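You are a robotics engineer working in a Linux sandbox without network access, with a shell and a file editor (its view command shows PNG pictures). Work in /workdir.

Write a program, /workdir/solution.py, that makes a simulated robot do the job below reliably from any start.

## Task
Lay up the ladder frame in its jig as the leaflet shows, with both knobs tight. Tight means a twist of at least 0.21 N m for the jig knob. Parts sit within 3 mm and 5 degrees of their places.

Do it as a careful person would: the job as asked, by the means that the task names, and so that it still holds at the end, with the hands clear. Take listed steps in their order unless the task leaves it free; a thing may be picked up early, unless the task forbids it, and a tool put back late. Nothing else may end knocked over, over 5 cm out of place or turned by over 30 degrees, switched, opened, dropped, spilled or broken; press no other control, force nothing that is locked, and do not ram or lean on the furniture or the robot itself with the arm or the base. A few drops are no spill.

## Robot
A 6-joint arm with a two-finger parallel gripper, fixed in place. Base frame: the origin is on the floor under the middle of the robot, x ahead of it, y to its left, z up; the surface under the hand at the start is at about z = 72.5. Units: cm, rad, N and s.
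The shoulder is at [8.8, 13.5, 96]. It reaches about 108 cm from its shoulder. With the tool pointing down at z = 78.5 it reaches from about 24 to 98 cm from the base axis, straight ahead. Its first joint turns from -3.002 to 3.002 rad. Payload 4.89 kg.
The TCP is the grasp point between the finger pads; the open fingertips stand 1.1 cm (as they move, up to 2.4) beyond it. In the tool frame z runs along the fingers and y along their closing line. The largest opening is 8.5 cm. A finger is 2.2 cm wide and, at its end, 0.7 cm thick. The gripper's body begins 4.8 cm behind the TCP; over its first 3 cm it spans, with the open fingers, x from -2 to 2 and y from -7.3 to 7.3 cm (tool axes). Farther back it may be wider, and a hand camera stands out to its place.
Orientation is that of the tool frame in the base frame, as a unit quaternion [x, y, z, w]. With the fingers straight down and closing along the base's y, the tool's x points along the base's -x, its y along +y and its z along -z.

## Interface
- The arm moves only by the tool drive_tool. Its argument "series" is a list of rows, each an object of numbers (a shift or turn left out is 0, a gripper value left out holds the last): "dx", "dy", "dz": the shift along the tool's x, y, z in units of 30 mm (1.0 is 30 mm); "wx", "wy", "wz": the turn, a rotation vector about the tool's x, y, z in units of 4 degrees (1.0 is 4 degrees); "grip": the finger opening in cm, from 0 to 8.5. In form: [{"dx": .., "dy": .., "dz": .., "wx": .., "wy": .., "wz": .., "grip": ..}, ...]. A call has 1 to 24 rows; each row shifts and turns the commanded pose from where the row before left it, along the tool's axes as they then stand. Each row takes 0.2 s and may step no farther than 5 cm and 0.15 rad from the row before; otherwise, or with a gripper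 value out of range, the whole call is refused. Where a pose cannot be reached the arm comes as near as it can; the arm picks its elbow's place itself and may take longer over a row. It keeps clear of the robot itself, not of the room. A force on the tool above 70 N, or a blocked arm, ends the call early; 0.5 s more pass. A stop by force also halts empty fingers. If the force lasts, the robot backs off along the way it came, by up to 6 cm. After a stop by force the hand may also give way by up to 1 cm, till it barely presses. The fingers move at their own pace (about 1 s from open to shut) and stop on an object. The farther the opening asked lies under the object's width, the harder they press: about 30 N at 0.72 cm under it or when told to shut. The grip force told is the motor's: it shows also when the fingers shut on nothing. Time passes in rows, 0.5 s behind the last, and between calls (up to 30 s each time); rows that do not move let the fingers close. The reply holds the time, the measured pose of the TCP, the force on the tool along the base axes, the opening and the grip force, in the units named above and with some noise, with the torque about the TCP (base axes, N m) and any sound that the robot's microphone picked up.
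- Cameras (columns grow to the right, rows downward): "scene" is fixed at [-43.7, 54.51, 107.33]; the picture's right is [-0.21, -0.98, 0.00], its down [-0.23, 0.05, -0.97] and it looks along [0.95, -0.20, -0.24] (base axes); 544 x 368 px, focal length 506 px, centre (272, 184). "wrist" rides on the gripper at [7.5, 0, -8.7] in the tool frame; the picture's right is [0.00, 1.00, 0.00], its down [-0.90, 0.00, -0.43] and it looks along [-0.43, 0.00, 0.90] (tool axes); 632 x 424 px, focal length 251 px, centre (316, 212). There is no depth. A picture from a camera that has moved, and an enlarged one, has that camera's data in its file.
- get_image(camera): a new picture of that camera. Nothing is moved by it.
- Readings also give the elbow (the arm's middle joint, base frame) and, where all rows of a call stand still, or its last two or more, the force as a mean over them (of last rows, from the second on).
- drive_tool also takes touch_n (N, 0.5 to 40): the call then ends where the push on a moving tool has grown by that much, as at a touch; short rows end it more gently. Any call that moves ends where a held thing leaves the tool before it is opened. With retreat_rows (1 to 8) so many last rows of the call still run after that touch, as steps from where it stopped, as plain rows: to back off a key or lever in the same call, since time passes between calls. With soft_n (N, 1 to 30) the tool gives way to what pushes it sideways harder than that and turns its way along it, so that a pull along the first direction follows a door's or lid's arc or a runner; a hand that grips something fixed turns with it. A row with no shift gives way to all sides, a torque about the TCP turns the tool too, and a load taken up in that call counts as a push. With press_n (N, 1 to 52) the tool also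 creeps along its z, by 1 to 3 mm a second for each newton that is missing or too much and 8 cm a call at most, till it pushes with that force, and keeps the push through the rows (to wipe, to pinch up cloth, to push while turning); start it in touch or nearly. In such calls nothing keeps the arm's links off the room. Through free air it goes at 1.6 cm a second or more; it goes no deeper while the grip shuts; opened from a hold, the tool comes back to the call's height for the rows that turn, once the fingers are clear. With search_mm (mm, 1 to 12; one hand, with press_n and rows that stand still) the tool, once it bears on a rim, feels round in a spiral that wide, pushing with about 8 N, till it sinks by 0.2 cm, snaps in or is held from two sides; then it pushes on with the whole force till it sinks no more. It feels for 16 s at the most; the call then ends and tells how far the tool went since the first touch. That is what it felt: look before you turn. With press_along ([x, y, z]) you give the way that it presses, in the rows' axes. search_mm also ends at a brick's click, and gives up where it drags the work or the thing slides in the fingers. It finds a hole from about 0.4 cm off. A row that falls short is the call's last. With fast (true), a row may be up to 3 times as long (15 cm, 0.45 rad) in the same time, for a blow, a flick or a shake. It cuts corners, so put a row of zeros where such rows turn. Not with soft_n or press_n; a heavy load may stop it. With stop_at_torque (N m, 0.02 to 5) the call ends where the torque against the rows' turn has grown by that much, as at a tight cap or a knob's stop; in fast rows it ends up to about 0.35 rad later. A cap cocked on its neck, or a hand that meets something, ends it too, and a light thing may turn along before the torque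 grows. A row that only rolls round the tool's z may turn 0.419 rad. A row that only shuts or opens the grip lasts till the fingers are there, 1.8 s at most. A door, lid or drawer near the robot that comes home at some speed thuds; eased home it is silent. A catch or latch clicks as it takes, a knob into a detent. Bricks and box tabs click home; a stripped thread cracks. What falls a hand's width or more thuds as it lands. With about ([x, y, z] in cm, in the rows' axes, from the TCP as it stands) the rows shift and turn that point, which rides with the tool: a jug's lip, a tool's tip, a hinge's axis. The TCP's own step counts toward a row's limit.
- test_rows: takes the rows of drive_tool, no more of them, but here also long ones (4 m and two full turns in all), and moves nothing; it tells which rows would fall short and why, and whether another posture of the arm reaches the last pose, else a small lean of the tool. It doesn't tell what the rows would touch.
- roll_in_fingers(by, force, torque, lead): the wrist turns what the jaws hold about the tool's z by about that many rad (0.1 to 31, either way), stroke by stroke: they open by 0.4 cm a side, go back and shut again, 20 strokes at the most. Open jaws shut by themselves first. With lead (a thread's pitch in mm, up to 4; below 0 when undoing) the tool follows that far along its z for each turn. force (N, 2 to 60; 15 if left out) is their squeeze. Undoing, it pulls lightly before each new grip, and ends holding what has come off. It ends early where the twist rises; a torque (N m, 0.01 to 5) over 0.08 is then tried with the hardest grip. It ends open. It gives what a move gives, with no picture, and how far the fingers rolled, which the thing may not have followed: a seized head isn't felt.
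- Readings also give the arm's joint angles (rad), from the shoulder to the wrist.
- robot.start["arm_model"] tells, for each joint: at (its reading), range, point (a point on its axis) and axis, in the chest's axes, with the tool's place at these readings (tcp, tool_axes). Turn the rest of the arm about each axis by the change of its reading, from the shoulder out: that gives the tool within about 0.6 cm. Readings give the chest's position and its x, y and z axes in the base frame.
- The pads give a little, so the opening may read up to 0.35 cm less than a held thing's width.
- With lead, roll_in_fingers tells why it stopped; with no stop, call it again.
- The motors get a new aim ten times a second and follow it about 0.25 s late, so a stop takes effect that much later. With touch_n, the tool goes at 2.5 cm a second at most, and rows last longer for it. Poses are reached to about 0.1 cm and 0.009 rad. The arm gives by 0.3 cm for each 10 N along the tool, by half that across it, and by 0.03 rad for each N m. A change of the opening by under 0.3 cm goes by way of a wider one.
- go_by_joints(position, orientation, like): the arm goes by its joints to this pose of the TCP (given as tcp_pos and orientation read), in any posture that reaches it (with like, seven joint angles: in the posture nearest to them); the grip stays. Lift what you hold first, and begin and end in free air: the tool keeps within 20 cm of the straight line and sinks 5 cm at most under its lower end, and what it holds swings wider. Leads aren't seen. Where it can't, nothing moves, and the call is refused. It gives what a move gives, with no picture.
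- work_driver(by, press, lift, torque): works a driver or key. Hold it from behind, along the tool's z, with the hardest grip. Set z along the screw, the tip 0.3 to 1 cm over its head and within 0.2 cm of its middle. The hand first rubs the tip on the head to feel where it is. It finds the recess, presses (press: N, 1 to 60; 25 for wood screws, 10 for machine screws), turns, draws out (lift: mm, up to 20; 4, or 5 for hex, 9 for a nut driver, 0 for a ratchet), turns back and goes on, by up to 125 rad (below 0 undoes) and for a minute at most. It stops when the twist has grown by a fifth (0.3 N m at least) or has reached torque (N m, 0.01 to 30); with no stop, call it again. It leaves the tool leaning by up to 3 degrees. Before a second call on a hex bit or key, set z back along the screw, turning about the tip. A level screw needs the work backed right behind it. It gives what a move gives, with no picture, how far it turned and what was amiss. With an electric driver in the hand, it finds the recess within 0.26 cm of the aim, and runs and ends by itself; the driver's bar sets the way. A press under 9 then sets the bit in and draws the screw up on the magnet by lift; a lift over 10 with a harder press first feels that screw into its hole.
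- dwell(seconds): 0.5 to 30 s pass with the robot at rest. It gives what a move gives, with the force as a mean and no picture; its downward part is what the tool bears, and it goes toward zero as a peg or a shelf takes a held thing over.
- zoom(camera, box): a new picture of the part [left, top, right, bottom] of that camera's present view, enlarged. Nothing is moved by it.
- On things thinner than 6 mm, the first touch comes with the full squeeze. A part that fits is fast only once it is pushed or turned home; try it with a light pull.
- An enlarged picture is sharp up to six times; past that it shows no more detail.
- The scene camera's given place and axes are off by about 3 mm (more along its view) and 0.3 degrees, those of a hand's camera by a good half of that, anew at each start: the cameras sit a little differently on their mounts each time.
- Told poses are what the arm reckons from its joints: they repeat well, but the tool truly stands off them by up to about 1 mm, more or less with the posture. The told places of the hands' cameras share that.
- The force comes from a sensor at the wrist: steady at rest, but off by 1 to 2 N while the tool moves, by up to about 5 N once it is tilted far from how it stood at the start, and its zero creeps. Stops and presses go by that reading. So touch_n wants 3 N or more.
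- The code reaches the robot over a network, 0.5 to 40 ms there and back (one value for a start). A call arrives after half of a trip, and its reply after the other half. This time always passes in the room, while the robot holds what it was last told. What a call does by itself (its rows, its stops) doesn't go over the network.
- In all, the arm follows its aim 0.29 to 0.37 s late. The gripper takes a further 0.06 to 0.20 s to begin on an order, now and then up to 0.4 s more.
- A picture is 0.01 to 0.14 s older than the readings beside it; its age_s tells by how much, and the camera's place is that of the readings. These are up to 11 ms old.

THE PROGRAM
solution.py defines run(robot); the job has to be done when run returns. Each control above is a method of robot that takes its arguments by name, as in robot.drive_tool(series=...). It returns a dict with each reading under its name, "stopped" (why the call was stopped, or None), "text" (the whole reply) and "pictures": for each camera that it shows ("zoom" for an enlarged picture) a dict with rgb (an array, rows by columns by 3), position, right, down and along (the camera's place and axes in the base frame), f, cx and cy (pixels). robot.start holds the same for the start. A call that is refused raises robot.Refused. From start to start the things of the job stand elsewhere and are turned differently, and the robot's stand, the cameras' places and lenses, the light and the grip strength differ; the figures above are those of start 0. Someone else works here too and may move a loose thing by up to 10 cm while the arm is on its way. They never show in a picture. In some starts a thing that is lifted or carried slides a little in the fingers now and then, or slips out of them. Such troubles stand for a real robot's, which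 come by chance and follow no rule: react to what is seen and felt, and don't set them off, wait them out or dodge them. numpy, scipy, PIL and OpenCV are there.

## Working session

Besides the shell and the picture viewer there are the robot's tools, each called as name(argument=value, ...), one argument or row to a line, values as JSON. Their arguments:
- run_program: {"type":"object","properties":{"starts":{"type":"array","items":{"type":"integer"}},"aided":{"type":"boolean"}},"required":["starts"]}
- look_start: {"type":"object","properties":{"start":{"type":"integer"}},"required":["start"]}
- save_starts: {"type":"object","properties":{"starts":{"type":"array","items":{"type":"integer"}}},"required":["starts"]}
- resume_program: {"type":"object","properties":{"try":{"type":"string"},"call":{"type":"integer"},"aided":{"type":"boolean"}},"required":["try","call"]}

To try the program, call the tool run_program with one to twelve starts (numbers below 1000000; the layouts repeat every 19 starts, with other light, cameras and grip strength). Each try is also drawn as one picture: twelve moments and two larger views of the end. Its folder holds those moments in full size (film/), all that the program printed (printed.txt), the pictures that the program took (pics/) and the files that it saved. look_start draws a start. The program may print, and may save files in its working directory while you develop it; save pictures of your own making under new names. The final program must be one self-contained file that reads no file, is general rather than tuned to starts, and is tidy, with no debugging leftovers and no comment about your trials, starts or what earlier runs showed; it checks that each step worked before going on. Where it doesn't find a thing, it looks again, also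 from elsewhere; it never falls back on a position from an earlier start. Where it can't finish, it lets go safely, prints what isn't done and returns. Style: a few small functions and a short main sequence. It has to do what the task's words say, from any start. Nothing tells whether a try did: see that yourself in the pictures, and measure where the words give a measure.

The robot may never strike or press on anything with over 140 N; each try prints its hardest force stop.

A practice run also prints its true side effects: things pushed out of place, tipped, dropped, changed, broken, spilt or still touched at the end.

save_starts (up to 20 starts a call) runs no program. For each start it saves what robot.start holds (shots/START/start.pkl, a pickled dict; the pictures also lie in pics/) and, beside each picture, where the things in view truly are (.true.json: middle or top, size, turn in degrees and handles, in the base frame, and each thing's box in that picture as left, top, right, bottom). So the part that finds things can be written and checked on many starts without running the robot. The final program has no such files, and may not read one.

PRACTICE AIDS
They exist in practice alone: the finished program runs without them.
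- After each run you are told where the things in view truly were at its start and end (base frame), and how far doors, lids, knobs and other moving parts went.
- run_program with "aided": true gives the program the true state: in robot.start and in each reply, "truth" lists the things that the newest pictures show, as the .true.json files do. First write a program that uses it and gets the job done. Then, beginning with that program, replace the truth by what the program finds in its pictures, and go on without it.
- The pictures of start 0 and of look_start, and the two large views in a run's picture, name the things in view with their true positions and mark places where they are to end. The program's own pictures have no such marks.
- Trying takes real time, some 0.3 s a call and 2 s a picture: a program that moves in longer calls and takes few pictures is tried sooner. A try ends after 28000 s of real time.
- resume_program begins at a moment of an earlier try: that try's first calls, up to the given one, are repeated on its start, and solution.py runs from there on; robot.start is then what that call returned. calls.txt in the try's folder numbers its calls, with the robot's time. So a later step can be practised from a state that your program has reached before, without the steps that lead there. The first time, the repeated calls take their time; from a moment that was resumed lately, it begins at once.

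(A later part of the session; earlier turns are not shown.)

```bash
cd /workdir; cat src/e_arm.py src/f_plan.py; python dev/resume.py 030_start319 502
```

```text
# ---------------------------------------------------------------- the arm

def tool_pose(position, yaw, pitch=0):
    """The fingers point down, leaning by pitch toward the heading yaw."""
    return flat(*position, yaw) @ pose(turn=(0, np.pi - pitch, 0))


def posture(T):
    """For a pose of the tool: how far the arm is stretched, and the angles of its first and last joint."""
    wrist = T[:3, 3] - 24.2 * T[:3, 2] - (6, 0, 96)
    first = np.arctan2(wrist[1], wrist[0]) - np.arcsin(min(1, 13.3 / norm(wrist[:2])))
    side = np.array([-np.sin(first), np.cos(first), 0])
    back = unit(np.cross(side, T[:3, 2]))
    return norm(wrist + 10 * back - 13.3 * side), first, np.arctan2(-T[:3, 1] @ back, T[:3, 0] @ back)


def reachable(T, spare=1.0):
    stretch, _, last = posture(T)
    return 20 < stretch < 81 - 1.5 * spare and abs(last) < 3.0 - 0.15 * spare


def lean_and_yaw(T):
    axis = np.cross(-UP, T[:3, 2])
    lean = unit(axis) * np.arctan2(norm(axis), -T[2, 2])
    y = Rotation.from_rotvec(-lean).apply(T[:3, 1])
    return lean, np.arctan2(-y[0], y[1])


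def way(start, goal, step):
    """Poses along a straight line; the hand turns the way round that its last joint allows."""
    (lean0, yaw0), (lean1, yaw1) = lean_and_yaw(start), lean_and_yaw(goal)
    _, first, last = np.subtract(posture(goal), posture(start))
    turn = first - last + wrap(yaw1 - yaw0 - first + last)
    shift = goal[:3, 3] - start[:3, 3]
    count = int(max(norm(shift) / step, np.hypot(turn, norm(lean1 - lean0)) / 0.13)) + 1
    return [pose(start[:3, 3] + t * shift, lean0 + t * (lean1 - lean0)) @ tool_pose((0, 0, 0), yaw0 + t * turn)
            for t in np.linspace(0, 1, count + 1)[1:]]


class Arm:
    def __init__(self, robot):
        self.robot, self.lens = robot, np.eye(4)
        self.note({**robot.start, 'stopped': None})

    def note(self, reply, aim=None):
        """Keep the readings. Rows count from the commanded pose, which is reckoned here and drawn to the measured."""
        self.reply, self.gap = reply, reply['finger_gap']
        self.pose = self.aim = pose(reply['tcp_pos'], Rotation.from_quat(reply['orientation']).as_rotvec())
        if aim is not None and not reply['stopped'] and norm(aim[:3, 3] - self.pose[:3, 3]) < 0.4:
            self.aim = aim @ pose(*np.split(twist_of(inv(aim) @ self.pose) / 2, 2))
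        if 'left the tool' in (reply['stopped'] or ''):
            raise Trouble('the part slipped out of the fingers')
        return reply

    def follow(self, poses, **options):
        """Drive through the poses; false where the arm stopped early."""
        for first in range(0, len(poses), 24):
            stretch, rows = poses[first:first + 24], []
            for before, after in zip([self.aim, *stretch], stretch):
                step = twist_of(inv(before) @ after) / np.repeat((3, np.radians(4)), 3)
                rows.append(dict(zip(('dx', 'dy', 'dz', 'wx', 'wy', 'wz'), step.tolist())))
            if self.note(self.robot.drive_tool(series=rows, **options), stretch[-1])['stopped']:
                return False
        return True

    def move(self, *goals, step=4.0):
        poses = [self.aim]
        for goal in goals:
            poses += way(poses[-1], goal, step)
        if not self.follow(poses[1:]):
            raise Trouble('the arm stopped: %s' % self.reply['stopped'])

    def feel(self, goal, force=5, step=0.4):
        """Move gently; false where the tool touched something on the way."""
        return self.follow(way(self.aim, goal, step), touch_n=force)

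    def press(self, force, search):
        """Push straight down, feeling round so many mm for the way in."""
        down = (-UP @ self.pose[:3, :3]).tolist()
        self.note(self.robot.drive_tool(series=[{}] * 3, press_n=force, press_along=down, search_mm=search))

    def grip(self, opening):
        self.note(self.robot.drive_tool(series=[{'grip': float(np.clip(opening, 0, 8.5))}]), self.aim)

    def hand(self):
        return Thing(gripper(round(self.gap, 1)), self.pose)

    def view(self):
        return View(self.robot.get_image(camera='wrist')['pictures']['wrist'], self.hand(), self.lens)

    def enlarge(self, view, points):
        """A closer picture of those of the points that the view shows."""
        pixels = view.project(points[view.shows(points)])
        if len(pixels) == 0:
            return []
        low, high = pixels.min(axis=0), pixels.max(axis=0)
        size = view.size * np.clip(1.3 * ((high - low) / view.size).max(), 0.25, 0.7)
        corner = np.clip((low + high - size) / 2, 0, view.size - size)
        reply = self.robot.zoom(camera='wrist', box=[int(k) for k in (*corner, *(corner + size))])
        return [View(reply['pictures']['zoom'], view.hand, self.lens)]


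# ---------------------------------------------------------------- planning grasps

def raised(T, height):
    return flat(z=height) @ T


class Obstacles:
    def __init__(self, things):
        self.things = things
        self.cloud = np.vstack([apply(thing.pose, thing.shape.cloud) for thing in things] + [np.zeros((0, 3))])
        self.middles = np.array([apply(thing.pose, thing.shape.corners.mean(axis=0)) for thing in things])
        self.radii = np.array([norm(np.ptp(thing.shape.corners, axis=0)) * 0.7 for thing in things])

    def room(self, shape, T, within=1.0):
        """How far a shape at that pose is from the obstacles, up to within."""
        corners = apply(T, shape.corners)
        low, high = corners.min(axis=0) - within, corners.max(axis=0) + within
        near = self.cloud[np.all((self.cloud > low) & (self.cloud < high), axis=1)]
        room = shape.distance(apply(inv(T), near), within).min(initial=within)
        for thing, middle, radius in zip(self.things, self.middles, self.radii):
            close = corners[norm(corners - middle, axis=1) < radius + within]
            if len(close):
                room = min(room, thing.shape.distance(apply(inv(thing.pose), close), within).min())
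        return room

    def crowding(self, T, opening):
        """A cost for how tight it is for the hand to come down to that pose; infinite where it cannot."""
        hand = gripper(round(opening, 1))
        if not (reachable(T) and reachable(raised(T, 12), 0.5)) or apply(T, hand.corners)[:, 2].min() < BENCH + 0.18:
            return np.inf
        if self.room(hand, T) < 0.14:
            return np.inf
        room = min(self.room(hand, raised(T, height)) for height in (0.7, 3))
        return np.inf if room < 0.14 else 1.5 * (1 - room) ** 2


@dataclass
class Grasp:
    tool: np.ndarray             # in the part's frame
    width: float
    cost: float = 0.0
    offset: float = 0.0          # how far from the part's middle it holds
    opening: float = 0.0
    slide: np.ndarray = None     # the shift that frees the part before it is lifted


def grasps_on(kind, hold, up):
    """The grasps on one hold of a part that lies with this direction upward."""
    axis, spans = hold
    y, width = np.eye(3)[axis], np.ptp(spans[axis])
    level = pose(np.mean(spans, axis=1))
    level[:3, :3] = np.c_[unit(np.cross(y, up)), y, unit(up - y * up[axis])]
    steps = [np.linspace(*span, int(np.ptp(span) / 0.2) + 1) for span in spans]
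    steps[axis] = [np.mean(spans[axis])]
    face, middle, corners = (apply(inv(level), points) for points in (box(*steps), kind.shape.middles[0], kind.shape.corners))
    length = face[:, 0].max()
    xs = np.arange(0, length + 0.9, 0.4 if length < 2.5 else 1.5)
    for pitch, x in product(np.arange(-6, 7) * 0.15, np.unique([-xs, xs])):
        near = face[abs(face[:, 0] - x) < 3]
        floor = (corners if length < 2.5 else near)[:, 2].min() + 0.22
        for z in np.unique(np.maximum(floor, np.arange(near[:, 2].min() - 0.95, near[:, 2].max(), 0.4))):
            tip = tool_pose((x, 0, z + 1.1 * abs(np.sin(pitch))), 0, pitch)
            on_pad = (near - tip[:3, 3]) @ tip[:3, :3]
            bite = np.minimum(1.1 - abs(on_pad[:, 0]), -on_pad[:, 2])
            depth = -on_pad[bite > 0, 2].min(initial=0)
            if bite.max() > 0.22 and depth < 3:
                offset = abs(near[bite > 0, 0].mean() - middle[0])
                cost = abs(pitch) + 0.25 * offset + 1.5 * max(0, 1 - bite.max()) ** 2 + 0.25 * abs(depth - 1.7)
                cost += 0.5 * (hold is not kind.holds[0])
                yield Grasp(level @ tip @ flat(z=-fingertip(width)), width, cost, offset)


def grasps_of(part):
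    """All grasps on a part as it lies, cheapest first; each with its likes from other sides."""
    kind, up, grasps = part.kind, part.pose[2, :3], []
    upright = abs(up[2]) > 0.97
    start = flat(yaw=np.arctan2(up[1], up[0]) * (kind.round and not upright))
    for hold in kind.holds:
        if abs(up @ start[:3, hold[0]]) < 0.65:
            skews = (0, -0.17, 0.17) if kind.round and hold[0] == 2 else (0,)
            options = product(grasps_on(kind, hold, up @ start[:3, :3]), [0] if upright else [0, np.pi], skews)
            grasps += [replace(grasp, tool=start @ grasp.tool @ flat(yaw=half + skew), cost=grasp.cost + 5 * abs(skew))
                       for grasp, half, skew in options]
    for grasp in sorted(grasps, key=lambda grasp: grasp.cost):
        tools = [spin @ grasp.tool for spin in kind.spins]
        down = up @ grasp.tool[:3, 2]
        yield [replace(grasp, tool=tool) for tool in tools if up @ tool[:3, 2] < min(-0.55, down + 0.1)]


def wobbles(kind, tool):
    """Whether it is a knob that the tool, holding it so, would not turn about its own axis."""
    return kind is KNOB and (tool[2, 2] > -0.997 or norm(tool[:2, 3]) > 0.3)


def placing(kind, grasp, seat, obstacles):
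    """The cost and the pose in which the gripped part is best let go at its seat.
    A bush or a lug may be let go a little short of it, to slide home."""
    best = np.inf, None
    if grasp.offset > 2 or wobbles(kind, grasp.tool):
        return best
    hand = gripper(round(grasp.width + 0.9, 1)).corners
    for short, like in product((0, 0.5, 1.0) if kind in (BUSH, LUG) else (0,), kind.likes):
        goal = raised(seat @ like, short + THREAD * (kind is KNOB))
        T = goal @ grasp.tool
        if T[2, 2] < -0.55 and apply(like @ grasp.tool, hand)[:, 2].min() + short > 0.1:
            cost = short + 0.1 * abs(posture(T)[2]) + 0.3 * max(0, posture(T)[0] - 76)
            if cost < best[0]:
                best = min(best, (cost + obstacles.crowding(T, grasp.width + 0.9), goal), key=lambda pair: pair[0])
    return best


def laying(kind, grasp):
    """The cost and the pose in which the gripped part is best laid on the bench: as upright as can be.
    A squat part may be let go on its edge, to tip the rest of the way; at worst, it is let go as it hangs."""
    lies, options = [(12, tool_pose((0, 0, 0), 0) @ inv(grasp.tool))], []
    for rank, rest in enumerate(resting(kind, BENCH)):
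        lie = min((rest @ like for like in kind.likes), key=lambda lie: (lie @ grasp.tool)[2, 2])
        lean = lean_and_yaw(lie @ grasp.tool)[0]
        excess = max(0, norm(lean) - 0.95)
        if excess <= (0.65 if rank == 0 and kind.stem < 1 else 0):
            lies.append((3 * rank + 2 * excess, pose(turn=-excess * unit(lean * (1, kind.round, 0))) @ lie))
    for cost, lie in lies:
        lie[:3, 3] = 0, 0, BENCH - (kind.shape.corners @ lie[2, :3]).min()
        hand = apply(lie @ grasp.tool, gripper(round(grasp.width + 0.9, 1)).corners)
        drop = max(0, BENCH + 0.2 - hand[:, 2].min())
        options.append((cost + 5 * max(0, drop - 0.4), raised(lie, drop)))
    return min(options, key=lambda option: option[0])


def freeing_slides(part, obstacles):
    """The level shifts, shortest first, after which the part can be lifted. At worst it may graze something."""
    body = part.kind.body if part.pose[2, 2] > 0.9 else part.shape
    now = min(0.1, obstacles.room(body, raised(part.pose, 0.3)) - 0.08)
    for length, angle, graze in (0, 0, 0), *product((0.6, 1.2, 2, 3, 4.5), np.arange(12) * np.pi / 6, [0]), (0, 0, 0.25):
        shift = flat(length * np.cos(angle), length * np.sin(angle))
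        stages = [raised(pose(shift[:3, 3] / 2), 0.3)] + [raised(shift, height) for height in (0.3, 1, 2, 3, 4.5)]
        rooms = (obstacles.room(body, stage @ part.pose) + graze for stage in stages)
        if all(room > (now if k < 2 or length == 0 else 0.3) for k, room in enumerate(rooms)):
            yield shift


def picking(part, obstacles, further_cost):
    """The cheapest grasp with which the part can be taken from where it lies, or None."""
    best, least, itself = None, np.inf, Obstacles([part])
    slides = list(islice(freeing_slides(part, obstacles), 8))
    for likes in filter(None, grasps_of(part) if slides else ()):
        if likes[0].cost > least:
            break
        play, extra = itself.room(gripper(round(likes[0].width + 0.4, 1)), part.pose @ likes[0].tool), None
        for grasp, margin in product(likes, (0.7, 0.3)) if play > 0 else ():
            T, cost = part.pose @ grasp.tool, grasp.cost + (0.7 - margin) + 10 * max(0, 0.18 - play)
            cost += 0.05 * abs(posture(T)[2]) + abs(T[2, 1])
            if cost + (extra or 0) < least:
                cost += obstacles.crowding(T, grasp.width + 2 * margin)
            if cost + (extra or 0) < least and obstacles.crowding(T, grasp.width) < np.inf:
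                extra = further_cost(grasp) if extra is None else extra
                slide = next((shift for shift in slides if obstacles.crowding(shift @ T, grasp.width) < np.inf), None)
                if slide is not None and cost + extra < least:
                    least = cost + extra
                    best = replace(grasp, cost=least, opening=grasp.width + 2 * margin, slide=slide)
    return best


def plan_transfer(part, seat, things):
    """A grasp that serves both to take the part and to seat it, or None."""
    obstacles = Obstacles([thing for thing in things if thing is not part])
    return picking(part, obstacles, lambda grasp: placing(part.kind, grasp, seat, obstacles)[0])


def plan_lift(part, things):
    """A grasp with which the part can be taken and laid on the bench, or None."""
    obstacles = Obstacles([thing for thing in things if thing is not part])
    lever = 2 if part.kind is RAIL else 8.5
    return picking(part, obstacles, lambda grasp: laying(part.kind, grasp)[0] if grasp.offset < lever else np.inf)


def plan_drag(part, things):
    """For a part that the fingers cannot get round: where, shut and pressed on its top, they start and end
    a drag that frees it; or None."""
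    others = [thing for thing in things if thing is not part]
    obstacles, middle, points = Obstacles(others), part.middle, apply(part.pose, part.shape.cloud)
    top = points[norm((points - middle)[:, :2], axis=1) < 1.7, 2].max(initial=middle[2]) + fingertip(0)
    angles = heading(part.pose) + np.arange(8) * np.pi / 4
    for length, angle in product((2, 3, 5, 8, 12, 16), angles):
        shifts = [flat(k * np.cos(angle), k * np.sin(angle)) for k in range(length + 1)]
        moved = replace(part, pose=shifts[-1] @ part.pose)
        if all(obstacles.room(part.shape, raised(shift @ part.pose, 0.3)) > -0.15 for shift in shifts):
            starts = [tool_pose((*middle[:2], top), yaw) for yaw in angles]
            starts = [T for T in starts if all(obstacles.crowding(shift @ T, 0) < np.inf for shift in shifts)]
            if starts and is_borne(moved, others, 0.35) and plan_lift(moved, others):
                start = min(starts, key=lambda T: obstacles.crowding(T, 0) + 0.1 * abs(posture(T)[2]))
                return start, shifts[-1] @ start
    return None


def parking(part, grasp, jig, things):
    """Another, free place on the bench for the gripped part, well within reach; failing that, its last one.
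    A lying part points across the arm."""
    obstacles, lie = Obstacles([thing for thing in things if thing is not part]), laying(part.kind, grasp)[1]
    spots = [apply(jig.pose, (u, v, 0))[:2] for u, v in product(range(-60, 49, 3), range(-18, 28, 3))]
    spots = [spot for spot in spots if norm(spot) < 88 and norm(spot - part.place[:2]) > 4]
    options = [(0.2 * norm(spot - part.place[:2]) + 2 * max(0, norm(spot) - 70, 45 - norm(spot)) - 5 * room, room, spot)
               for room, spot in product((6, 4, 2.5, 1.5), spots)]
    for _, room, spot in sorted(options, key=lambda option: option[0]):
        goals = [flat(*spot, 0, yaw) @ lie for yaw in np.arange(12) * np.pi / 6]
        goals.sort(key=lambda goal: abs(goal[:2, 2] @ unit(spot)) * 4 + norm(twist_of(inv(part.pose) @ goal)[3:]))
        for goal in goals:
            inset = apply(inv(jig.pose) @ goal, part.shape.corners)[:, :2] - (LEFT, FRONT)
            if inset.min() > 2 + room and obstacles.room(part.shape, goal, room) >= room:
                if obstacles.crowding(goal @ grasp.tool, grasp.width + 0.9) < 0.3:
                    return goal
    return part.pose
1540 solution.py
state 501.3 call ['233', '501.3', 's', 'drive_tool']
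```

```bash
cd /workdir; cat src/a_geometry.py src/b_models.py
```

```text
"""Lay up the ladder frame in its jig. Lengths are in cm, angles in rad."""
from collections import Counter
from contextlib import suppress
from copy import copy
from dataclasses import dataclass, replace
from functools import cached_property, lru_cache
from itertools import chain, cycle, islice, product

import cv2
import numpy as np
from numpy.linalg import inv, norm
from scipy import fft
from scipy.spatial import ConvexHull
from scipy.spatial.transform import Rotation

BENCH = 72.45
PLATE = 3.6                  # the jig's plate over the bench
LEFT, FRONT, BACK = -68, -24, 35     # the bounds of the bench's working area, in the jig's frame
THREAD = 0.7                 # how high over its seat a knob meets the thread
TWIST = 0.32                 # N m, for the knobs
ACROSS = np.pi / 2
UP = np.array([0.0, 0.0, 1.0])
SIGNS = list(product((-1, 1), repeat=2))


class Trouble(Exception):
    """A step did not work."""


# ---------------------------------------------------------------- geometry

def pose(position=(0, 0, 0), turn=(0, 0, 0)):
    T = np.eye(4)
    T[:3, :3] = Rotation.from_rotvec(turn).as_matrix()
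    T[:3, 3] = position
    return T


def flat(x=0, y=0, z=0, yaw=0):
    return pose((x, y, z), (0, 0, yaw))


def twist_of(T):
    return np.r_[T[:3, 3], Rotation.from_matrix(T[:3, :3]).as_rotvec()]


def apply(T, points):
    return np.asarray(points, float) @ T[:3, :3].T + T[:3, 3]


def unit(v):
    return v / np.maximum(norm(v, axis=-1, keepdims=True), 1e-9)


def wrap(angle):
    return (angle + np.pi) % (2 * np.pi) - np.pi


def box(xs, ys, zs):
    return np.array(list(product(xs, ys, zs)), float)


def ring(radius, z, x=0, y=0):
    a = np.arange(32) * np.pi / 16
    return np.c_[x + radius * np.cos(a), y + radius * np.sin(a), np.full(32, z)]


def drum(radius, low, high, x=0, y=0):
    return np.r_[ring(radius, low, x, y), ring(radius, high, x, y)]


def oblong(x, y, z):
    return np.array([(-x, -y, z), (x, -y, z), (x, y, z), (-x, y, z)], float)


class Shape:
    """Convex solids, given by their corners, and the outlines of holes on their faces."""

    def __init__(self, solids, holes=(), spacing=0.3, shiny=False):
        self.solids, self.planes, self.bores, edges = solids, [], [], []
        for corners in solids:
            hull = ConvexHull(corners)
            faces = hull.equations
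            self.planes.append(np.unique(faces.round(6), axis=0))
            for i, k in product(range(len(faces)), range(3)):
                j = hull.neighbors[i, k]
                if j > i and faces[i, :3] @ faces[j, :3] < 0.9999:
                    edges.append((*corners[np.delete(hull.simplices[i], k)], faces[i, :3], faces[j, :3]))
        for outline in holes:
            normal = unit(np.cross(outline[1] - outline[0], outline[2] - outline[1]))
            edges += [(a, b, normal, normal) for a, b in zip(outline, np.roll(outline, 1, axis=0))]
            self.bores.append((outline.mean(axis=0), normal, norm(outline[0] - outline.mean(axis=0))))
        samples = []
        for a, b, left, right in edges:
            count = max(1, round(norm(b - a) / spacing))
            samples += [(a + (b - a) * (k + 0.5) / count, (b - a) / count, left, right) for k in range(count)]
        self.points, self.along, self.left, self.right = np.array(samples).transpose(1, 0, 2)
        bend = np.sum(self.left * self.right, axis=1)
        self.sharp = (bend < 0.9) | (bend > 0.99999)
        self.streaks = shiny & (np.arange(len(samples)) % 4 == 0)
        self.corners = np.vstack(solids)
        self.middles = np.array([(s.min(axis=0) + s.max(axis=0)) / 2 for s in solids])
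        self.cloud = self.points[self.sharp | (np.arange(len(samples)) % 5 == 0)]
        self.radii = np.array([norm(np.ptp(s, axis=0)) / 2 for s in solids])

    def distance(self, points, within=3.0):
        """How far each point lies outside; never more than it truly does."""
        result = np.full(len(points), within)
        near = norm(points[:, None] - self.middles, axis=2) < self.radii + within
        for k in np.flatnonzero(near.any(axis=0)):
            planes, some = self.planes[k], near[:, k]
            result[some] = np.minimum(result[some], (points[some] @ planes[:, :3].T + planes[:, 3]).max(axis=1))
        return result

    def clearance(self, points):
        """The least distance of the points; those in a hole count as touching."""
        distances = self.distance(points)
        sunk = np.flatnonzero(distances < 0)
        for middle, axis, radius in self.bores * bool(len(sunk)):
            distances[sunk[norm(np.cross(points[sunk] - middle, axis), axis=1) < radius + 0.25]] = 0
        return distances.min()

    def hides(self, points, eye, swell=-0.02):
        """Which points the solids hide from the eye."""
        result = np.zeros(len(points), bool)
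        rays, offsets = unit(points - eye), self.middles - eye
        near = np.sum(offsets ** 2, axis=1) - (rays @ offsets.T) ** 2 < (self.radii + abs(swell)) ** 2
        for k in np.flatnonzero(near.any(axis=0)):
            planes, some = self.planes[k], near[:, k]
            height = points[some] @ planes[:, :3].T + planes[:, 3] - swell
            slope = (eye - points[some]) @ planes[:, :3].T
            cross = -height / np.where(abs(slope) < 1e-9, 1e-9, slope)
            entry = np.where(slope <= -1e-9, cross, 0).max(axis=1, initial=0)
            leave = np.where(slope > -1e-9, cross, 1).min(axis=1, initial=1)
            result[some] |= (entry < leave) & (leave < 1)
        return result

    def seen_from(self, eye, streaks=False):
        """The indices of the edge points that show from there. Shiny round faces may show streaks."""
        left = np.sum((eye - self.points) * self.left, axis=1) > 0
        right = np.sum((eye - self.points) * self.right, axis=1) > 0
        index = np.flatnonzero((left != right) | (left & (self.sharp | streaks & self.streaks)))
        return index[~self.hides(self.points[index], eye)]


@dataclass(eq=False)
class Thing:
    shape: Shape
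    pose: np.ndarray
    kind: object = None
    score: float = 0.0

    @property
    def place(self):
        return self.pose[:3, 3]

    @property
    def middle(self):
        """The middle of its main solid."""
        return apply(self.pose, self.shape.middles[0])

    @property
    def rank(self):
        """Its score, less a little if it has tumbled: then it shows less that could belie it."""
        return self.score * (1 if self.pose[2, 2] > 0.7 else 0.95)

    def gap_to(self, other):
        """About how far the two are apart; below zero they overlap."""
        return min(b.shape.clearance(apply(inv(b.pose) @ a.pose, np.r_[a.shape.cloud, a.shape.middles]))
                   for a, b in ((self, other), (other, self)))

    def hides(self, points, eye, swell=-0.02):
        back = inv(self.pose)
        return self.shape.hides(apply(back, points), apply(back, eye), swell)


# ---------------------------------------------------------------- the things of the job

@dataclass(eq=False)
class Kind:
    """A sort of thing. Its z is up as it sits in the jig, and its body stands on z = 0."""
    name: str
    shape: Shape
    tint: tuple              # its colour against the bench's: logarithms of red/green, blue/green and green
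    seats: tuple = ()        # where it belongs, in the jig's frame
    holds: tuple = ()        # where it can be gripped: the axis that the fingers close along, and a box's spans
    tumbles: tuple = ()      # the turns that take it from upright to its other ways of resting

    @property
    def round(self):
        return self in (PIN, BUSH, KNOB)

    @property
    def proof(self):
        """The score from which a match counts."""
        return 0.54 if self in (PIN, BUSH) else 0.6 if self in (LUG, KNOB) else 0.75

    @property
    def trace(self):
        """The score that will do for a part that is known to be there; small shiny ones may show faintly."""
        return self.proof * (0.75 if self.stem else 1)

    @cached_property
    def body(self):
        """Its main solid, without what is sunk in a hole."""
        return Shape(self.shape.solids[:1])

    @property
    def size(self):
        return np.ptp(self.shape.solids[0], axis=0)

    @property
    def stem(self):
        """How far it reaches below its body."""
        return -self.shape.corners[:, 2].min()

    @cached_property
    def spins(self):
        """The turns about its z that leave it as it is."""
        return [flat(yaw=yaw) for yaw in np.arange(0, 2 * np.pi, np.pi / 12 if self.round else np.pi)]

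    @cached_property
    def likes(self):
        """All turns that leave it as it is: a bar is the same upside down."""
        flips = [np.eye(4)] + [pose((0, 0, self.size[2]), (np.pi, 0, 0))] * (not self.stem)
        return [spin @ flip for spin in self.spins for flip in flips]

    def righted(self, T):
        """Of the poses that are as good as T, the most upright."""
        return max((T @ like for like in self.likes), key=lambda lie: round(lie[2, 2], 3))


def bar(name, length, height, holes, tint, seats):
    """A tube or a flat bar. Its holes go right through, and count threefold: they alone tell which side is up."""
    spans = (-length / 2, length / 2), (-1.25, 1.25), (0, height)
    holes = holes + [apply(pose((0, 0, height), (np.pi, 0, 0)), hole) for hole in holes]
    return Kind(name, Shape([box(*spans)], 3 * holes), tint, seats, [(1, spans), (2, spans)], [(ACROSS, 0, 0)] * bool(holes))


def turned(name, radius, height, chamfer, stem_radius, stem, bore, tint, seats, lean):
    """A round part with a thinner stem below; lean is its angle when it lies."""
    body = np.r_[drum(radius, 0, height - chamfer), ring(radius - chamfer, height)]
    foot = np.r_[drum(stem_radius, 0.12 - stem, 0), ring(stem_radius - 0.12, -stem)]
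    bores = [ring(bore, height), ring(bore, -stem)[::-1]] if bore else []
    holds = [(1, ((0, 0), (-radius, radius), (0, height - chamfer))),
             (1, ((0, 0), (-stem_radius, stem_radius), (0.2 - stem, -0.2))),
             (2, ((-0.35, 0.35), (-0.35, 0.35), (-stem, height)))]
    return Kind(name, Shape([body, foot], bores, shiny=name != 'knob'), tint, seats, holds, [(0, lean, 0), (0, np.pi, 0)])


def stop(face, thickness, middle, half_width, height):
    """A blue block with its chamfered face at x = face."""
    chamfer = face + np.sign(thickness) * 0.2
    ys = (middle - half_width, middle + half_width)
    return np.r_[box((face, face + thickness), ys, (0, height - 0.3)), box((chamfer, face + thickness), ys, [height])]


def jig_shape():
    quarter = [stop(16.06, 0.6, 7.25, 0.9, 1.4), stop(16.06, 0.5, 4.2, 0.6, 1.2), stop(13.44, -0.5, 4.2, 0.6, 1.2),
               stop(1.31, 0.5, 4.2, 0.6, 1.2), stop(5.94, -0.6, 11.2, 0.9, 1.4)[:, [1, 0, 2]]]
    solids = [box((-18.5, 18.5), (-12, 12), (-1.6, 0))]
    solids += [block * (u, v, 1) for block in quarter for u, v in SIGNS]
    solids += [drum(0.4, 0, 5.15, 7.4 * u) for u in (-1, 1)]
    solids += [box((15.5 * u, 18.5 * u), (-12, 12), (-PLATE, -1.6)) for u in (-1, 1)]
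    return Shape(solids, [ring(0.635, 0, 11.2 * u, 9.55 * v) for u, v in SIGNS], spacing=0.4)


def lug_shape():
    outline = [(2.1, 0), (2.1, 2.0), (1.51, 3.39), (0.73, 3.9)]
    plate = np.array([(s * x, t * 0.3, z) for x, z in outline for s, t in SIGNS])
    eyes = [apply(pose((0, 0.3 * s, 2.2), (-s * np.pi / 2, 0, 0)), ring(0.8, 0)) for s in (-1, 1)]
    return Shape([plate, box((-1.2, 1.2), (-0.3, 0.3), (-2.4, 0))], eyes, spacing=0.2)


PIN = turned('pin', 1.0, 3.6, 0.2, 0.595, 1.8, 0, (0.2, 0.08, 0.3), [flat(11.2 * u, 9.55 * v) for u, v in SIGNS], ACROSS)
RAIL = bar('rail', 32, 2.5, [ring(0.71, 2.5, 14.25 * s) for s in (-1, 1)], (0.22, 0.06, -0.3),
           [flat(0, 7.25 * v) for v in (1, -1)])
END_TUBE = bar('end tube', 11.88, 2.5, [oblong(1.26, 0.36, 2.5)], (0.22, 0.06, -0.3),
               [flat(14.75 * u, 0, 0, ACROSS) for u in (-1, 1)])
CROSS_TUBE = bar('cross tube', 11.88, 2.5, [], (0.17, 0.12, 0.4), [flat(0, 0, 0, ACROSS)])
BUSH = turned('bush', 1.04, 1.3, 0, 0.64, 2.4, 0.4, (0.42, -0.55, 0),
              [flat(14.25 * u, 7.25 * v, 2.5) for u, v in SIGNS], 1.39)
LUG = Kind('lug', lug_shape(), (0.4, -0.75, 0.2), [flat(14.75 * u, 0, 2.5, ACROSS) for u in (-1, 1)],
           [(1, ((-1.2, 1.2), (-0.3, 0.3), (0.2, 3.6))), (0, ((-2.1, 2.1), (-0.3, 0.3), (0, 2))),
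            (0, ((-1.2, 1.2), (-0.3, 0.3), (-2.4, -0.3))), (2, ((-0.35, 0.35), (-0.3, 0.3), (-2.4, 3.9)))],
           [(ACROSS, 0, 0), (0, ACROSS, 0)])
CLAMP = bar('clamp', 17.6, 1.2, [ring(0.45, 1.2)], (0.73, 0.03, -0.3), [flat(7.4 * u, 0, 2.5, ACROSS) for u in (-1, 1)])
KNOB = turned('knob', 1.585, 1.4, 0, 0.8, 0.4, 0.43, (0.16, 0.08, -1.0), [flat(7.4 * u, 0, 4.1) for u in (-1, 1)], ACROSS)
PARTS = PIN, RAIL, END_TUBE, CROSS_TUBE, BUSH, LUG, CLAMP, KNOB
JIG = Kind('jig', jig_shape(), (0.15, 0.17, 0.35))
RACK = Kind('rack', Shape([box((-14, 14), (-4.8, 4.8), (0, 3))],
                          [ring(0.63, 3, x, y) for x, y in product((-11, -6.5, -2, 2.5), (-2.5, 2.5))], 0.5),
            (0.37, -0.12, 0))
RACK_SLOTS = [flat(x, 0, 3, ACROSS) for x in (7, 11.5)]
RACK.shape.bores += [(slot[:3, 3], UP, 1.3) for slot in RACK_SLOTS]
LEAFLET = Kind('leaflet', Shape([np.array([(x, y, z) for x in (-21, 21)
                                           for y, z in ((0, 0), (0, 0.45), (14.3, 26.5), (17, 0))])], spacing=0.5),
               (0.2, 0.1, 0.3))


def fingertip(gap):
    """How far the fingers reach beyond the TCP."""
    return np.sqrt(5.75 ** 2 - (gap / 2 - 0.57) ** 2) - 3.3


@lru_cache(maxsize=None)
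def gripper(gap):
    """The hand in the tool frame."""
    tip, y = fingertip(gap), gap / 2
    finger = [box((-1.1, 1.1), (y, y + 0.75), (tip - 3.75, tip)),
              box((-1.1, 1.1), (y + 0.6, y + 1.46), (tip - 3.3, tip - 0.55)),
              np.r_[box((-1.1, 1.1), (y + 0.3, y + 1.5), [tip - 3.3]), box((-2, 2), (y - 0.1, y + 3.1), [tip - 4.7]),
                    box((-2, 2), (0.8, 6.4), [-9.5])]]
    body = [box((-1.5, 1.5), (-2, 2), (-7, -4.8)), drum(3.9, -16, -7), box((-5.5, 10), (-2.2, 2.2), (-13, -9.2)),
            drum(5.0, -34, -16)]
    return Shape([solid * (1, s, 1) for solid in finger for s in (-1, 1)] + body, spacing=0.5)
```

```bash
cd /workdir; cat src/c_vision.py src/d_detect.py
```

```text
# ---------------------------------------------------------------- measuring in pictures

class View:
    """A picture of the wrist camera, with the hand as it stood."""

    def __init__(self, picture, hand, lens):
        self.told = np.eye(4)
        self.told[:3] = np.array([picture[key] for key in ('right', 'down', 'along', 'position')]).T
        self.told = pose(self.told[:3, 3], twist_of(self.told)[3:])
        self.hand, self.lens, self.f = hand, lens, picture['f']
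        self.centre = np.array([picture['cx'], picture['cy']]) - 0.5
        self.size = np.array(picture['rgb'].shape[1::-1])
        self.image = cv2.GaussianBlur(np.sqrt(picture['rgb'].astype(np.float32)), (0, 0), 0.8)
        self.unexplained = np.ones(self.size[::-1], np.float32)

    def without(self, things):
        """The same view, in which the edges of these things do not count."""
        view, mask = copy(self), np.ones(self.size[::-1], np.uint8)
        for thing in things:
            points, pixels, normals, _ = self.outline(thing, things, True)
            scales = self.f / norm(points - self.camera[:3, 3], axis=1)
            if thing.kind is LEAFLET:
                mask &= cv2.resize(np.uint8(self.free_of(thing, 0)), self.size)
            for pixel, half, scale in zip(pixels, 0.2 * normals[:, ::-1] * (-1, 1), scales):
                ends = np.round([pixel - half * scale, pixel + half * scale]).astype(int)
                cv2.line(mask, *ends.tolist(), 0, max(2, int(0.16 * scale)))
        view.unexplained = mask.astype(np.float32)
        return view

    @property
    def camera(self):
        return self.told @ self.lens

    @cached_property
    def rays(self):
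        """The directions of every fourth pixel."""
        pixels = np.stack(np.meshgrid(*(np.arange(2, side, 4) for side in self.size)), axis=-1)
        return unit(np.dstack([(pixels - self.centre) / self.f, np.ones(pixels.shape[:2])]) @ self.camera[:3, :3].T)

    def free_of(self, thing, swell):
        eye = self.camera[:3, 3]
        return ~thing.hides(eye + 150 * self.rays.reshape(-1, 3), eye, swell).reshape(self.rays.shape[:2])

    @cached_property
    def worth(self):
        """How much each pixel tells of the bench: nothing where the hand is, little at a slant."""
        worth = (self.free_of(self.hand, 0.25) * np.maximum(-self.rays[..., 2], 0) ** 4).astype(np.float32)
        return cv2.resize(cv2.erode(worth, np.ones((3, 3)), borderValue=0), self.size)

    def merit(self, point):
        """How well the view shows that point."""
        if not self.shows(point):
            return 0
        column, row = self.project(point).astype(int)
        return np.sqrt(self.worth[row, column]) * self.f / norm(point - self.camera[:3, 3])

    def project(self, points):
        local = apply(inv(self.camera), points)
        return local[..., :2] / np.maximum(local[..., 2:], 0.01) * self.f + self.centre

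    def shows(self, points, margin=4):
        pixels = self.project(points)
        return np.all((pixels > margin) & (pixels < self.size - margin), axis=-1)

    def sample(self, pixels):
        return cv2.remap(self.image, pixels.astype(np.float32), None, cv2.INTER_CUBIC)

    def visible(self, points, others):
        """Which points are in the picture, with neither the hand nor the others before them."""
        shown, eye = self.shows(points), self.camera[:3, 3]
        for other in [self.hand, *others]:
            shown[shown] = ~other.hides(points[shown], eye, 0.12 if other is self.hand else -0.02)
        return shown

    def outline(self, thing, others, streaks=False):
        """The thing's visible edge points, their pixels, and the edges' normals and lengths in the picture."""
        index = thing.shape.seen_from(apply(inv(thing.pose), self.camera[:3, 3]), streaks and abs(thing.pose[2, 2]) < 0.7)
        others = [other for other in others if other is not thing]
        index = index[self.visible(apply(thing.pose, thing.shape.points[index]), others)]
        points = apply(thing.pose, thing.shape.points[index])
        pixels = self.project(points)
        along = self.project(points + thing.shape.along[index] @ thing.pose[:3, :3].T) - pixels
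        return points, pixels, unit(along)[:, ::-1] * (1, -1), norm(along, axis=1)

    def slopes(self, pixels, normals, offsets):
        """How steeply the picture changes across the edges and along them, at these offsets."""
        along = normals[:, ::-1] * (-1, 1)
        line = pixels[:, None] + offsets[..., None] * normals[:, None]
        patch = [[self.sample(line + (a * along + n * normals)[:, None]) for n in (-0.5, 0.5)] for a in (-1, 1)]
        (a, b), (c, d) = patch
        return norm(b + d - a - c, axis=2) / 2, norm(c + d - a - b, axis=2) / 4

    def edges(self, thing, others, reach):
        """A row for each edge point: the point, the way that moves it across its edge, the miss,
        the width of the search and the weight."""
        points, pixels, normals, _ = self.outline(thing, others)
        if len(points) == 0:
            return np.zeros((0, 9))
        local = apply(inv(self.camera), points)
        scale = self.f / local[:, 2]
        steps = np.linspace(-1, 1, 21)
        span = np.maximum(reach * scale, 2.5)
        across, along = self.slopes(pixels, normals, span[:, None] * steps)
        strength = np.maximum(across - along, 0)
        peak = (across[:, 1:-1] >= across[:, 2:]) & (across[:, 1:-1] > across[:, :-2])
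        merit = peak * strength[:, 1:-1] / (strength[:, 1:-1] + 1.5) * np.exp(-steps[1:-1] ** 2)
        rows, best = np.arange(len(points)), merit.argmax(axis=1) + 1
        before, at, after = (across[rows, best + k] for k in (-1, 0, 1))
        fraction = np.clip(0.5 * (before - after) / np.minimum(before - 2 * at + after, -1e-6), -1, 1)
        miss = (steps[best] + 0.1 * fraction) * span / scale
        weight = peak[rows, best - 1] * np.tanh(strength[rows, best] / 0.4) ** 2 / (0.05 ** 2 + (1.5 / scale) ** 2)
        push = np.c_[normals, -np.sum(normals * local[:, :2], axis=1) / local[:, 2]] @ self.camera[:3, :3].T
        return np.c_[points, push, miss, span / scale, weight]


def rates(edges, frame):
    """How the misses change as the edge points shift and turn in the frame's axes."""
    points, push = edges[:, :3], edges[:, 3:6]
    return np.c_[push @ frame[:3, :3], np.cross(points - frame[:3, 3], push) @ frame[:3, :3]]


def best_step(J, edges, slack, offset):
    """Robust least squares: the step that removes the misses without straying far beyond the slack."""
    miss, span, weight = edges[:, 6:].T
    stiffness, step = np.diag(1 / np.square(slack)), np.zeros(len(slack))
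    for width in (0.6, 0.4, 0.25, 0.2, 0.2):
        weighted = J.T * weight / (1 + ((miss - J @ step) / (width * span)) ** 2)
        step = np.linalg.solve(weighted @ J + stiffness, weighted @ miss - stiffness @ offset)
    return step


def fit(thing, views, others=(), slack=(1, 1, 0.2, 0.01, 0.01, 0.3), axes=None, reaches=(0.6, 0.35, 0.2, 0.1, 0.06)):
    """Move the thing till its edges lie on those in the pictures; slack is how far it may be off."""
    frame, moved = np.eye(4) if axes is None else axes.copy(), np.zeros(6)
    for reach in reaches:
        frame[:3, 3] = thing.place
        edges = np.vstack([np.zeros((0, 9))] + [view.edges(thing, others, reach) for view in views])
        step = best_step(rates(edges, frame), edges, slack, moved)
        thing.pose = frame @ pose(step[:3], step[3:]) @ inv(frame) @ thing.pose
        moved += step
    thing.score = agreement(thing, views, others)
    return thing


def agreement(thing, views, others=()):
    """The share of the thing's visible edges that the pictures bear out."""
    found, length = 0.0, 2.0
    for view in views:
        points, pixels, normals, lengths = view.outline(thing, others, True)
        if len(points):
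            scale = view.f / norm(points - view.camera[:3, 3], axis=1)
            across, along = view.slopes(pixels, normals, np.maximum(0.05 * scale, 0.7)[:, None] * np.linspace(-1, 1, 5))
            marks = (across ** 2 / (across ** 2 + 6 * along ** 2 + 0.2 ** 2)).max(axis=1)
            marks *= 0.4 + 0.6 * view.unexplained[tuple(pixels.round().astype(int).T[::-1])]
            found, length = found + marks @ (lengths / scale), length + np.sum(lengths / scale)
    return float(found / length)


def calibrate(jig, views, lens):
    """Fit the jig's pose and the camera's error on its mount together."""
    slack, moved = [5, 5, 0.03, 0.002, 0.002, 0.3] + [0.2] * 3 + [0.004] * 3, np.zeros(12)
    for reach in (1.2, 0.9, 0.6, 0.4, 0.3, 0.2, 0.12, 0.08, 0.06):
        frame = pose(jig.place)
        edges = [view.edges(jig, (), reach) for view in views]
        J = np.vstack([np.c_[rates(rows, frame), -rates(rows, view.camera)] for rows, view in zip(edges, views)])
        step = best_step(J, np.vstack(edges), slack, moved)
        jig.pose = frame @ pose(step[:3], step[3:6]) @ inv(frame) @ jig.pose
        lens[:] = lens @ pose(step[6:9], step[9:])
        moved += step
    jig.score = agreement(jig, views)


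def heading(T):
    return np.arctan2(T[1, 0], T[0, 0])


# ---------------------------------------------------------------- finding things

def tint_of(rooted):
    red, green, blue = np.moveaxis(np.log(rooted ** 2 + 8), -1, 0)
    return np.stack([red - green, blue - green, green], axis=-1)


def likeness(tint, kind):
    spread = np.array([0.12, 0.1, 0.4]) + 0.25 * np.abs(kind.tint)
    return np.exp(-0.5 * np.sum(((tint - kind.tint) / spread) ** 2, axis=-1))


def resting(kind, height):
    """The poses in which the part may rest on a surface at that height."""
    poses = [pose(turn=turn) for turn in [(0, 0, 0), *kind.tumbles]]
    return [flat(z=height - apply(T, kind.shape.corners)[:, 2].min()) @ T for T in poses]


def best_views(thing, views, count=5):
    return sorted(views, key=lambda view: -view.merit(thing.place))[:count]


def is_apart(thing, others):
    return all(thing.gap_to(other) > (-0.2 if other.kind is thing.kind else -0.45) for other in others)


def footing(thing, others):
    """How far the thing floats over the bench or the nearest of the others; below zero it is sunk."""
    height = apply(thing.pose, thing.shape.corners)[:, 2].min() - BENCH
    return min([height] + [thing.gap_to(other) for other in others if other.kind is not LEAFLET])


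def is_borne(thing, others, play):
    """Whether the thing is over the bench, and rests on it or against one of the others."""
    height = footing(thing, [])
    depths = [apply(inv(other.pose), thing.place)[1] for other in others if other.kind is JIG]
    if height < -play or not all(FRONT - 2 < depth < BACK for depth in depths):
        return False
    return height < play or footing(thing, others) < play


def likeliest(fits, others):
    """The best of the fits that can be true; if none can, one without a score."""
    fits = sorted(fits, key=lambda thing: -thing.rank)
    return next((thing for thing in fits if is_apart(thing, others) and is_borne(thing, others, 0.35)),
                replace(fits[0], score=0))


def varied(part, frame, turn, shift=(0, 0, 0)):
    """A copy of the part, turned about the frame's origin and shifted along its axes."""
    return replace(part, pose=frame @ pose(shift, turn) @ inv(frame) @ part.pose)


def refit(part, views, others):
    """The best of many fits of a part that may lean any way; one that rests level is preferred."""
    axis = part.pose[:3, 2 * part.kind.round]
    middle = flat(*part.middle, np.arctan2(axis[1], axis[0]))
    step = 0.15 if part.kind.size[0] > 5 else 0.3
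    fits = [fit(varied(part, middle, (0, 0, yaw * step)), views, others, (1, 1, 0.5, 0.001, 0.001, 0.2))
            for yaw in (0, -0.5, 0.5)]
    for level in fits:
        level.score += 0.03
    for tilt, roll, reach in product(range(-2, 3), (0, -0.4, 0.4), (0.9, 1.6)):
        fits.append(fit(varied(part, middle, (roll, tilt * step, 0)), views, others, (1, 1, 1, 0.2, 0.2, 0.2),
                        reaches=np.geomspace(reach, 0.06, 7)))
    return likeliest(fits, others)


def refit_stemmed(part, views, others):
    """A part shows much the same outline end for end: try both ways, and see which of them rests better."""
    middle = pose(apply(part.pose, (0, 0, (part.kind.size[2] - part.kind.stem) / 2)))
    half_turn = np.pi * (UP if abs(part.pose[2, 2]) < 0.9 else part.pose[:3, 0])
    fits = [refit(varied(part, middle, turn), views, others) for turn in ((0, 0, 0), half_turn)]
    return max(fits, key=lambda thing: thing.score - 0.4 * max(0, abs(footing(thing, others)) - 0.05))


def refit_bar(bar, views, others):
    """A bar's long edges tell neither how far along it lies nor which side is up: try the choices."""
    bar = refit(bar, views, others)
    guesses = [varied(bar, bar.pose @ pose(bar.shape.middles[0]), roll, (shift, 0, 0))
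               for shift, roll in product(np.arange(-4, 5) / 2, [(0, 0, 0), *bar.kind.tumbles])]
    return likeliest([fit(replace(bar, pose=bar.kind.righted(guess.pose)), views, others, (0.5, 0.5, 0.3, 0.03, 0.03, 0.03))
                      for guess in guesses], others)


class Chart:
    """An area of the bench as the views show it from above, at any height, less the known things."""
    CELL = 0.2

    def __init__(self, views, frame, size, known):
        self.views, self.known, self.levels = [view.without(known) for view in views], list(known), {}
        self.cells = [fft.next_fast_len(int(side / self.CELL)) for side in size]
        self.frame = frame @ flat(*(-self.CELL / 2 * np.array(self.cells)))
        tints = np.vstack([tint_of(view.image[:300:4, ::4]).reshape(-1, 3) for view in views])
        self.bench = np.median(tints[(tints[:, 0] < -0.08) & (tints[:, 1] < -0.02)], axis=0)

    def overhead(self, view, z):
        """The view laid on the level z, how much each cell of it is worth, and where its edges count."""
        local = (inv(view.camera) @ self.frame @ flat(z=z))[:3, [0, 1, 3]] * (self.CELL, self.CELL, 1)
        warp = np.array([[view.f, 0, view.centre[0]], [0, view.f, view.centre[1]], [0, 0, 1]]) @ local
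        image, worth, new = (cv2.warpPerspective(layer, warp, self.cells, flags=cv2.INTER_LINEAR | cv2.WARP_INVERSE_MAP)
                             for layer in (view.image, view.worth, view.unexplained))
        shown = (worth[2::5, 2::5] > 0).astype(np.float32)
        rows, columns = np.nonzero(shown)
        points = apply(self.frame, np.c_[(5 * np.c_[columns, rows] + 2) * self.CELL, np.full(len(rows), z)])
        for screen in self.known:
            if screen.kind not in PARTS:
                shown[rows, columns] *= ~screen.hides(points, view.camera[:3, 3], -0.3)
        return image, worth * cv2.resize(shown, self.cells), new

    def level(self, z):
        """The spectrum of the edges' doubled directions, and the tints, averaged over the views."""
        z = round(z * 2) / 2
        if z not in self.levels:
            edges, colours, cover = 0, 0, 0
            for view in self.views:
                image, worth, new = self.overhead(view, z)
                gx, gy = cv2.Sobel(image, -1, 1, 0), cv2.Sobel(image, -1, 0, 1)
                xx, yy, xy = (cv2.transform(term, np.ones((1, 3))) for term in (gx * gx, gy * gy, gx * gy))
                edges = edges + (xx - yy + 2j * xy) * (worth * new / (xx + yy + 12))
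                colours, cover = colours + image * worth[..., None], cover + worth
            self.levels[z] = fft.fft2(edges / (cover + 0.1)), tint_of(colours / (cover[..., None] + 1e-6)) - self.bench
        return self.levels[z]

    def stamp(self, points, weights):
        """The spectrum with which a pattern of weighted points is matched."""
        stamp, cells = np.zeros(self.cells[::-1], np.complex64), np.round(points / self.CELL)
        np.add.at(stamp, (cells.imag.astype(int) % len(stamp), cells.real.astype(int) % len(stamp.T)), weights)
        return fft.fft2(stamp).conj() / np.float32(abs(weights).sum())

    def guesses(self, kind, rest):
        """The poses, best first, at which outline and colour match a part that rests this way."""
        shape, eye = kind.shape, apply(inv(rest), (0, 0, 1000))
        index = shape.seen_from(eye, True)
        points, along = apply(rest, shape.points[index]), (shape.along[index] @ rest[:2, :3].T) @ (1, 1j)
        height = points[:, 2].min() if kind is LEAFLET else np.average(points[:, 2], weights=abs(along))
        keep = (abs(points[:, 2] - height) < 1.2) & (abs(along) > 0.01)
        outline, along = points[keep, :2] @ (1, 1j), along[keep]
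        grid = box(*(np.arange(side.min(), side.max(), self.CELL) for side in points.T[:2]), [-1])
        inside = grid[shape.hides(apply(inv(rest), grid), eye, -0.12), :2] @ (1, 1j)
        upright = abs(rest[2, 2]) > 0.9
        span = 1.2 if kind is LEAFLET else 2 * np.pi if kind is RACK or kind.stem and not upright else np.pi
        turns = 1 if upright and kind.round else int(span * abs(outline).max() / 0.7) + 8
        edges, tints = self.level(height)
        colours = fft.fft2(likeness(tints, kind).astype(np.float32))
        best, yaws = np.zeros((2, *self.cells[::-1]), np.float32)
        for yaw in (np.arange(turns) - turns // 2) * span / turns:
            spin = np.exp(1j * yaw)
            by_edges = fft.ifft2(edges * self.stamp(outline * spin, -(along * spin) ** 2 / abs(along))).real
            match = by_edges * (0.2 + fft.ifft2(colours * self.stamp(inside * spin, np.ones(len(inside)))).real)
            yaws[match > best] = yaw
            best = np.maximum(best, match)
        rows, columns = np.nonzero((best == cv2.dilate(best, np.ones((7, 7)))) & (best > 0.05))
        for r, c in sorted(zip(rows, columns), key=lambda cell: -best[cell])[:60]:
            yield Thing(shape, self.frame @ flat(c * self.CELL, r * self.CELL, 0, yaws[r, c]) @ rest, kind, best[r, c])

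    def matches(self, kind, count, heights, places=()):
        """Where a thing of that kind may be: so many guesses for each way of resting, and the given places."""
        guesses = [Thing(kind.shape, T, kind) for T in places]
        for rest in (rest for height in heights for rest in resting(kind, height)):
            guesses += islice((guess for guess in self.guesses(kind, rest)
                               if is_borne(guess, self.known, 0.7) and is_apart(guess, self.known)), count)
        for thing in guesses:
            views = best_views(thing, self.views)
            reaches = (3, 2, 1.2, 0.6, 0.3) if kind is LEAFLET else (0.6, 0.35, 0.2, 0.1)
            fit(thing, views, self.known, (2, 2, 0.003, 0.0003, 0.0003, 0.2), reaches=reaches)
            thing.score = thing.rank * (0.4 + 0.6 * self.colour_match(thing, views))
        return guesses

    def colour_match(self, thing, views):
        """How well the thing's top has the colour of its kind, from 0 to 1."""
        corners = apply(thing.pose, thing.shape.solids[0])
        top = corners[corners[:, 2] > corners[:, 2].max() - 0.7]
        points = np.vstack([top + share * (top.mean(axis=0) - top) for share in (0.2, 0.35, 0.5)]) + 0.05 * UP
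        marks = [np.zeros(1)]
        for view in views:
            shown = points[view.visible(points, self.known)]
            if len(shown):
                marks.append(likeness(tint_of(view.sample(view.project(shown)[None]))[0] - self.bench, thing.kind))
        return min(1.0, np.concatenate(marks).mean() / 0.5) if thing.kind is not LEAFLET else 1.0
```

resume_program(
  try="030_start319",
  call=233,
)

```text
start 319: the program ran to its end; ended at 1337 s after 365 calls; force stops 0; side effects: none; picture: runs/031_start319/film.png
truly, at the start (base frame, cm): jig pin middle [61.5, 19.1, 75.2], turned 101.0 degrees; flanged bush middle [50.1, 2.2, 73.4], turned -65.0 degrees; jig pin middle [82.9, 5.7, 75.2], turned -47.0 degrees; flanged bush middle [81.6, 18.9, 74.3], turned -31.0 degrees; jig pin middle [73.6, 29.2, 75.2], turned -110.0 degrees; flanged bush middle [83.4, 13.9, 74.3], turned -75.0 degrees; jig pin middle [87.8, 20.2, 75.2], turned 57.0 degrees; flanged bush middle [60.2, 41.8, 74.3], turned 114.0 degrees; side rail middle [29.2, 46.8, 73.7], turned 43.0 degrees; slotted end tube middle [21.8, 57.7, 73.7], turned -126.0 degrees; lifting lug middle [69.9, 16.3, 76.2], turned -45.0 degrees; bridge clamp middle [28.8, 25.9, 73.1], turned 147.0 degrees; side rail middle [25.5, 53.0, 73.7], turned 45.0 degrees; slotted end tube middle [28.5, 72.6, 73.7], turned -154.0 degrees; lifting lug middle [73.1, 19.5, 76.2], turned -45.0 degrees; bridge clamp middle [44.5, 12.8, 73.1], turned -60.0 degrees
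truly, at the end (base frame, cm): jig pin middle [33.0, 34.8, 77.0], turned 177.0 degrees; flanged bush middle [63.0, 28.7, 78.1], turned -172.0 degrees; jig pin middle [48.9, 18.9, 77.0], turned -48.0 degrees; flanged bush middle [42.9, 48.8, 78.1], turned -18.0 degrees; jig pin middle [46.6, 48.3, 77.0], turned -79.0 degrees; flanged bush middle [52.7, 18.3, 78.1], turned -66.0 degrees; jig pin middle [62.4, 32.4, 77.0], turned 74.0 degrees; flanged bush middle [32.5, 38.5, 78.1], turned 128.0 degrees; side rail middle [42.6, 28.4, 77.3], turned -45.0 degrees; slotted end tube middle [37.4, 44.0, 77.3], turned -135.0 degrees; lifting lug middle [37.4, 44.0, 79.3], turned 45.0 degrees; bridge clamp middle [42.5, 38.8, 79.2], turned -135.0 degrees; side rail middle [53.0, 38.7, 77.3], turned -45.0 degrees; slotted end tube middle [58.2, 23.2, 77.3], turned -135.0 degrees; lifting lug middle [58.1, 23.2, 79.3], turned 45.0 degrees; bridge clamp middle [53.0, 28.4, 79.2], turned 45.0 degrees
The frame is laid up and clamped.
sim time 1336.8
```

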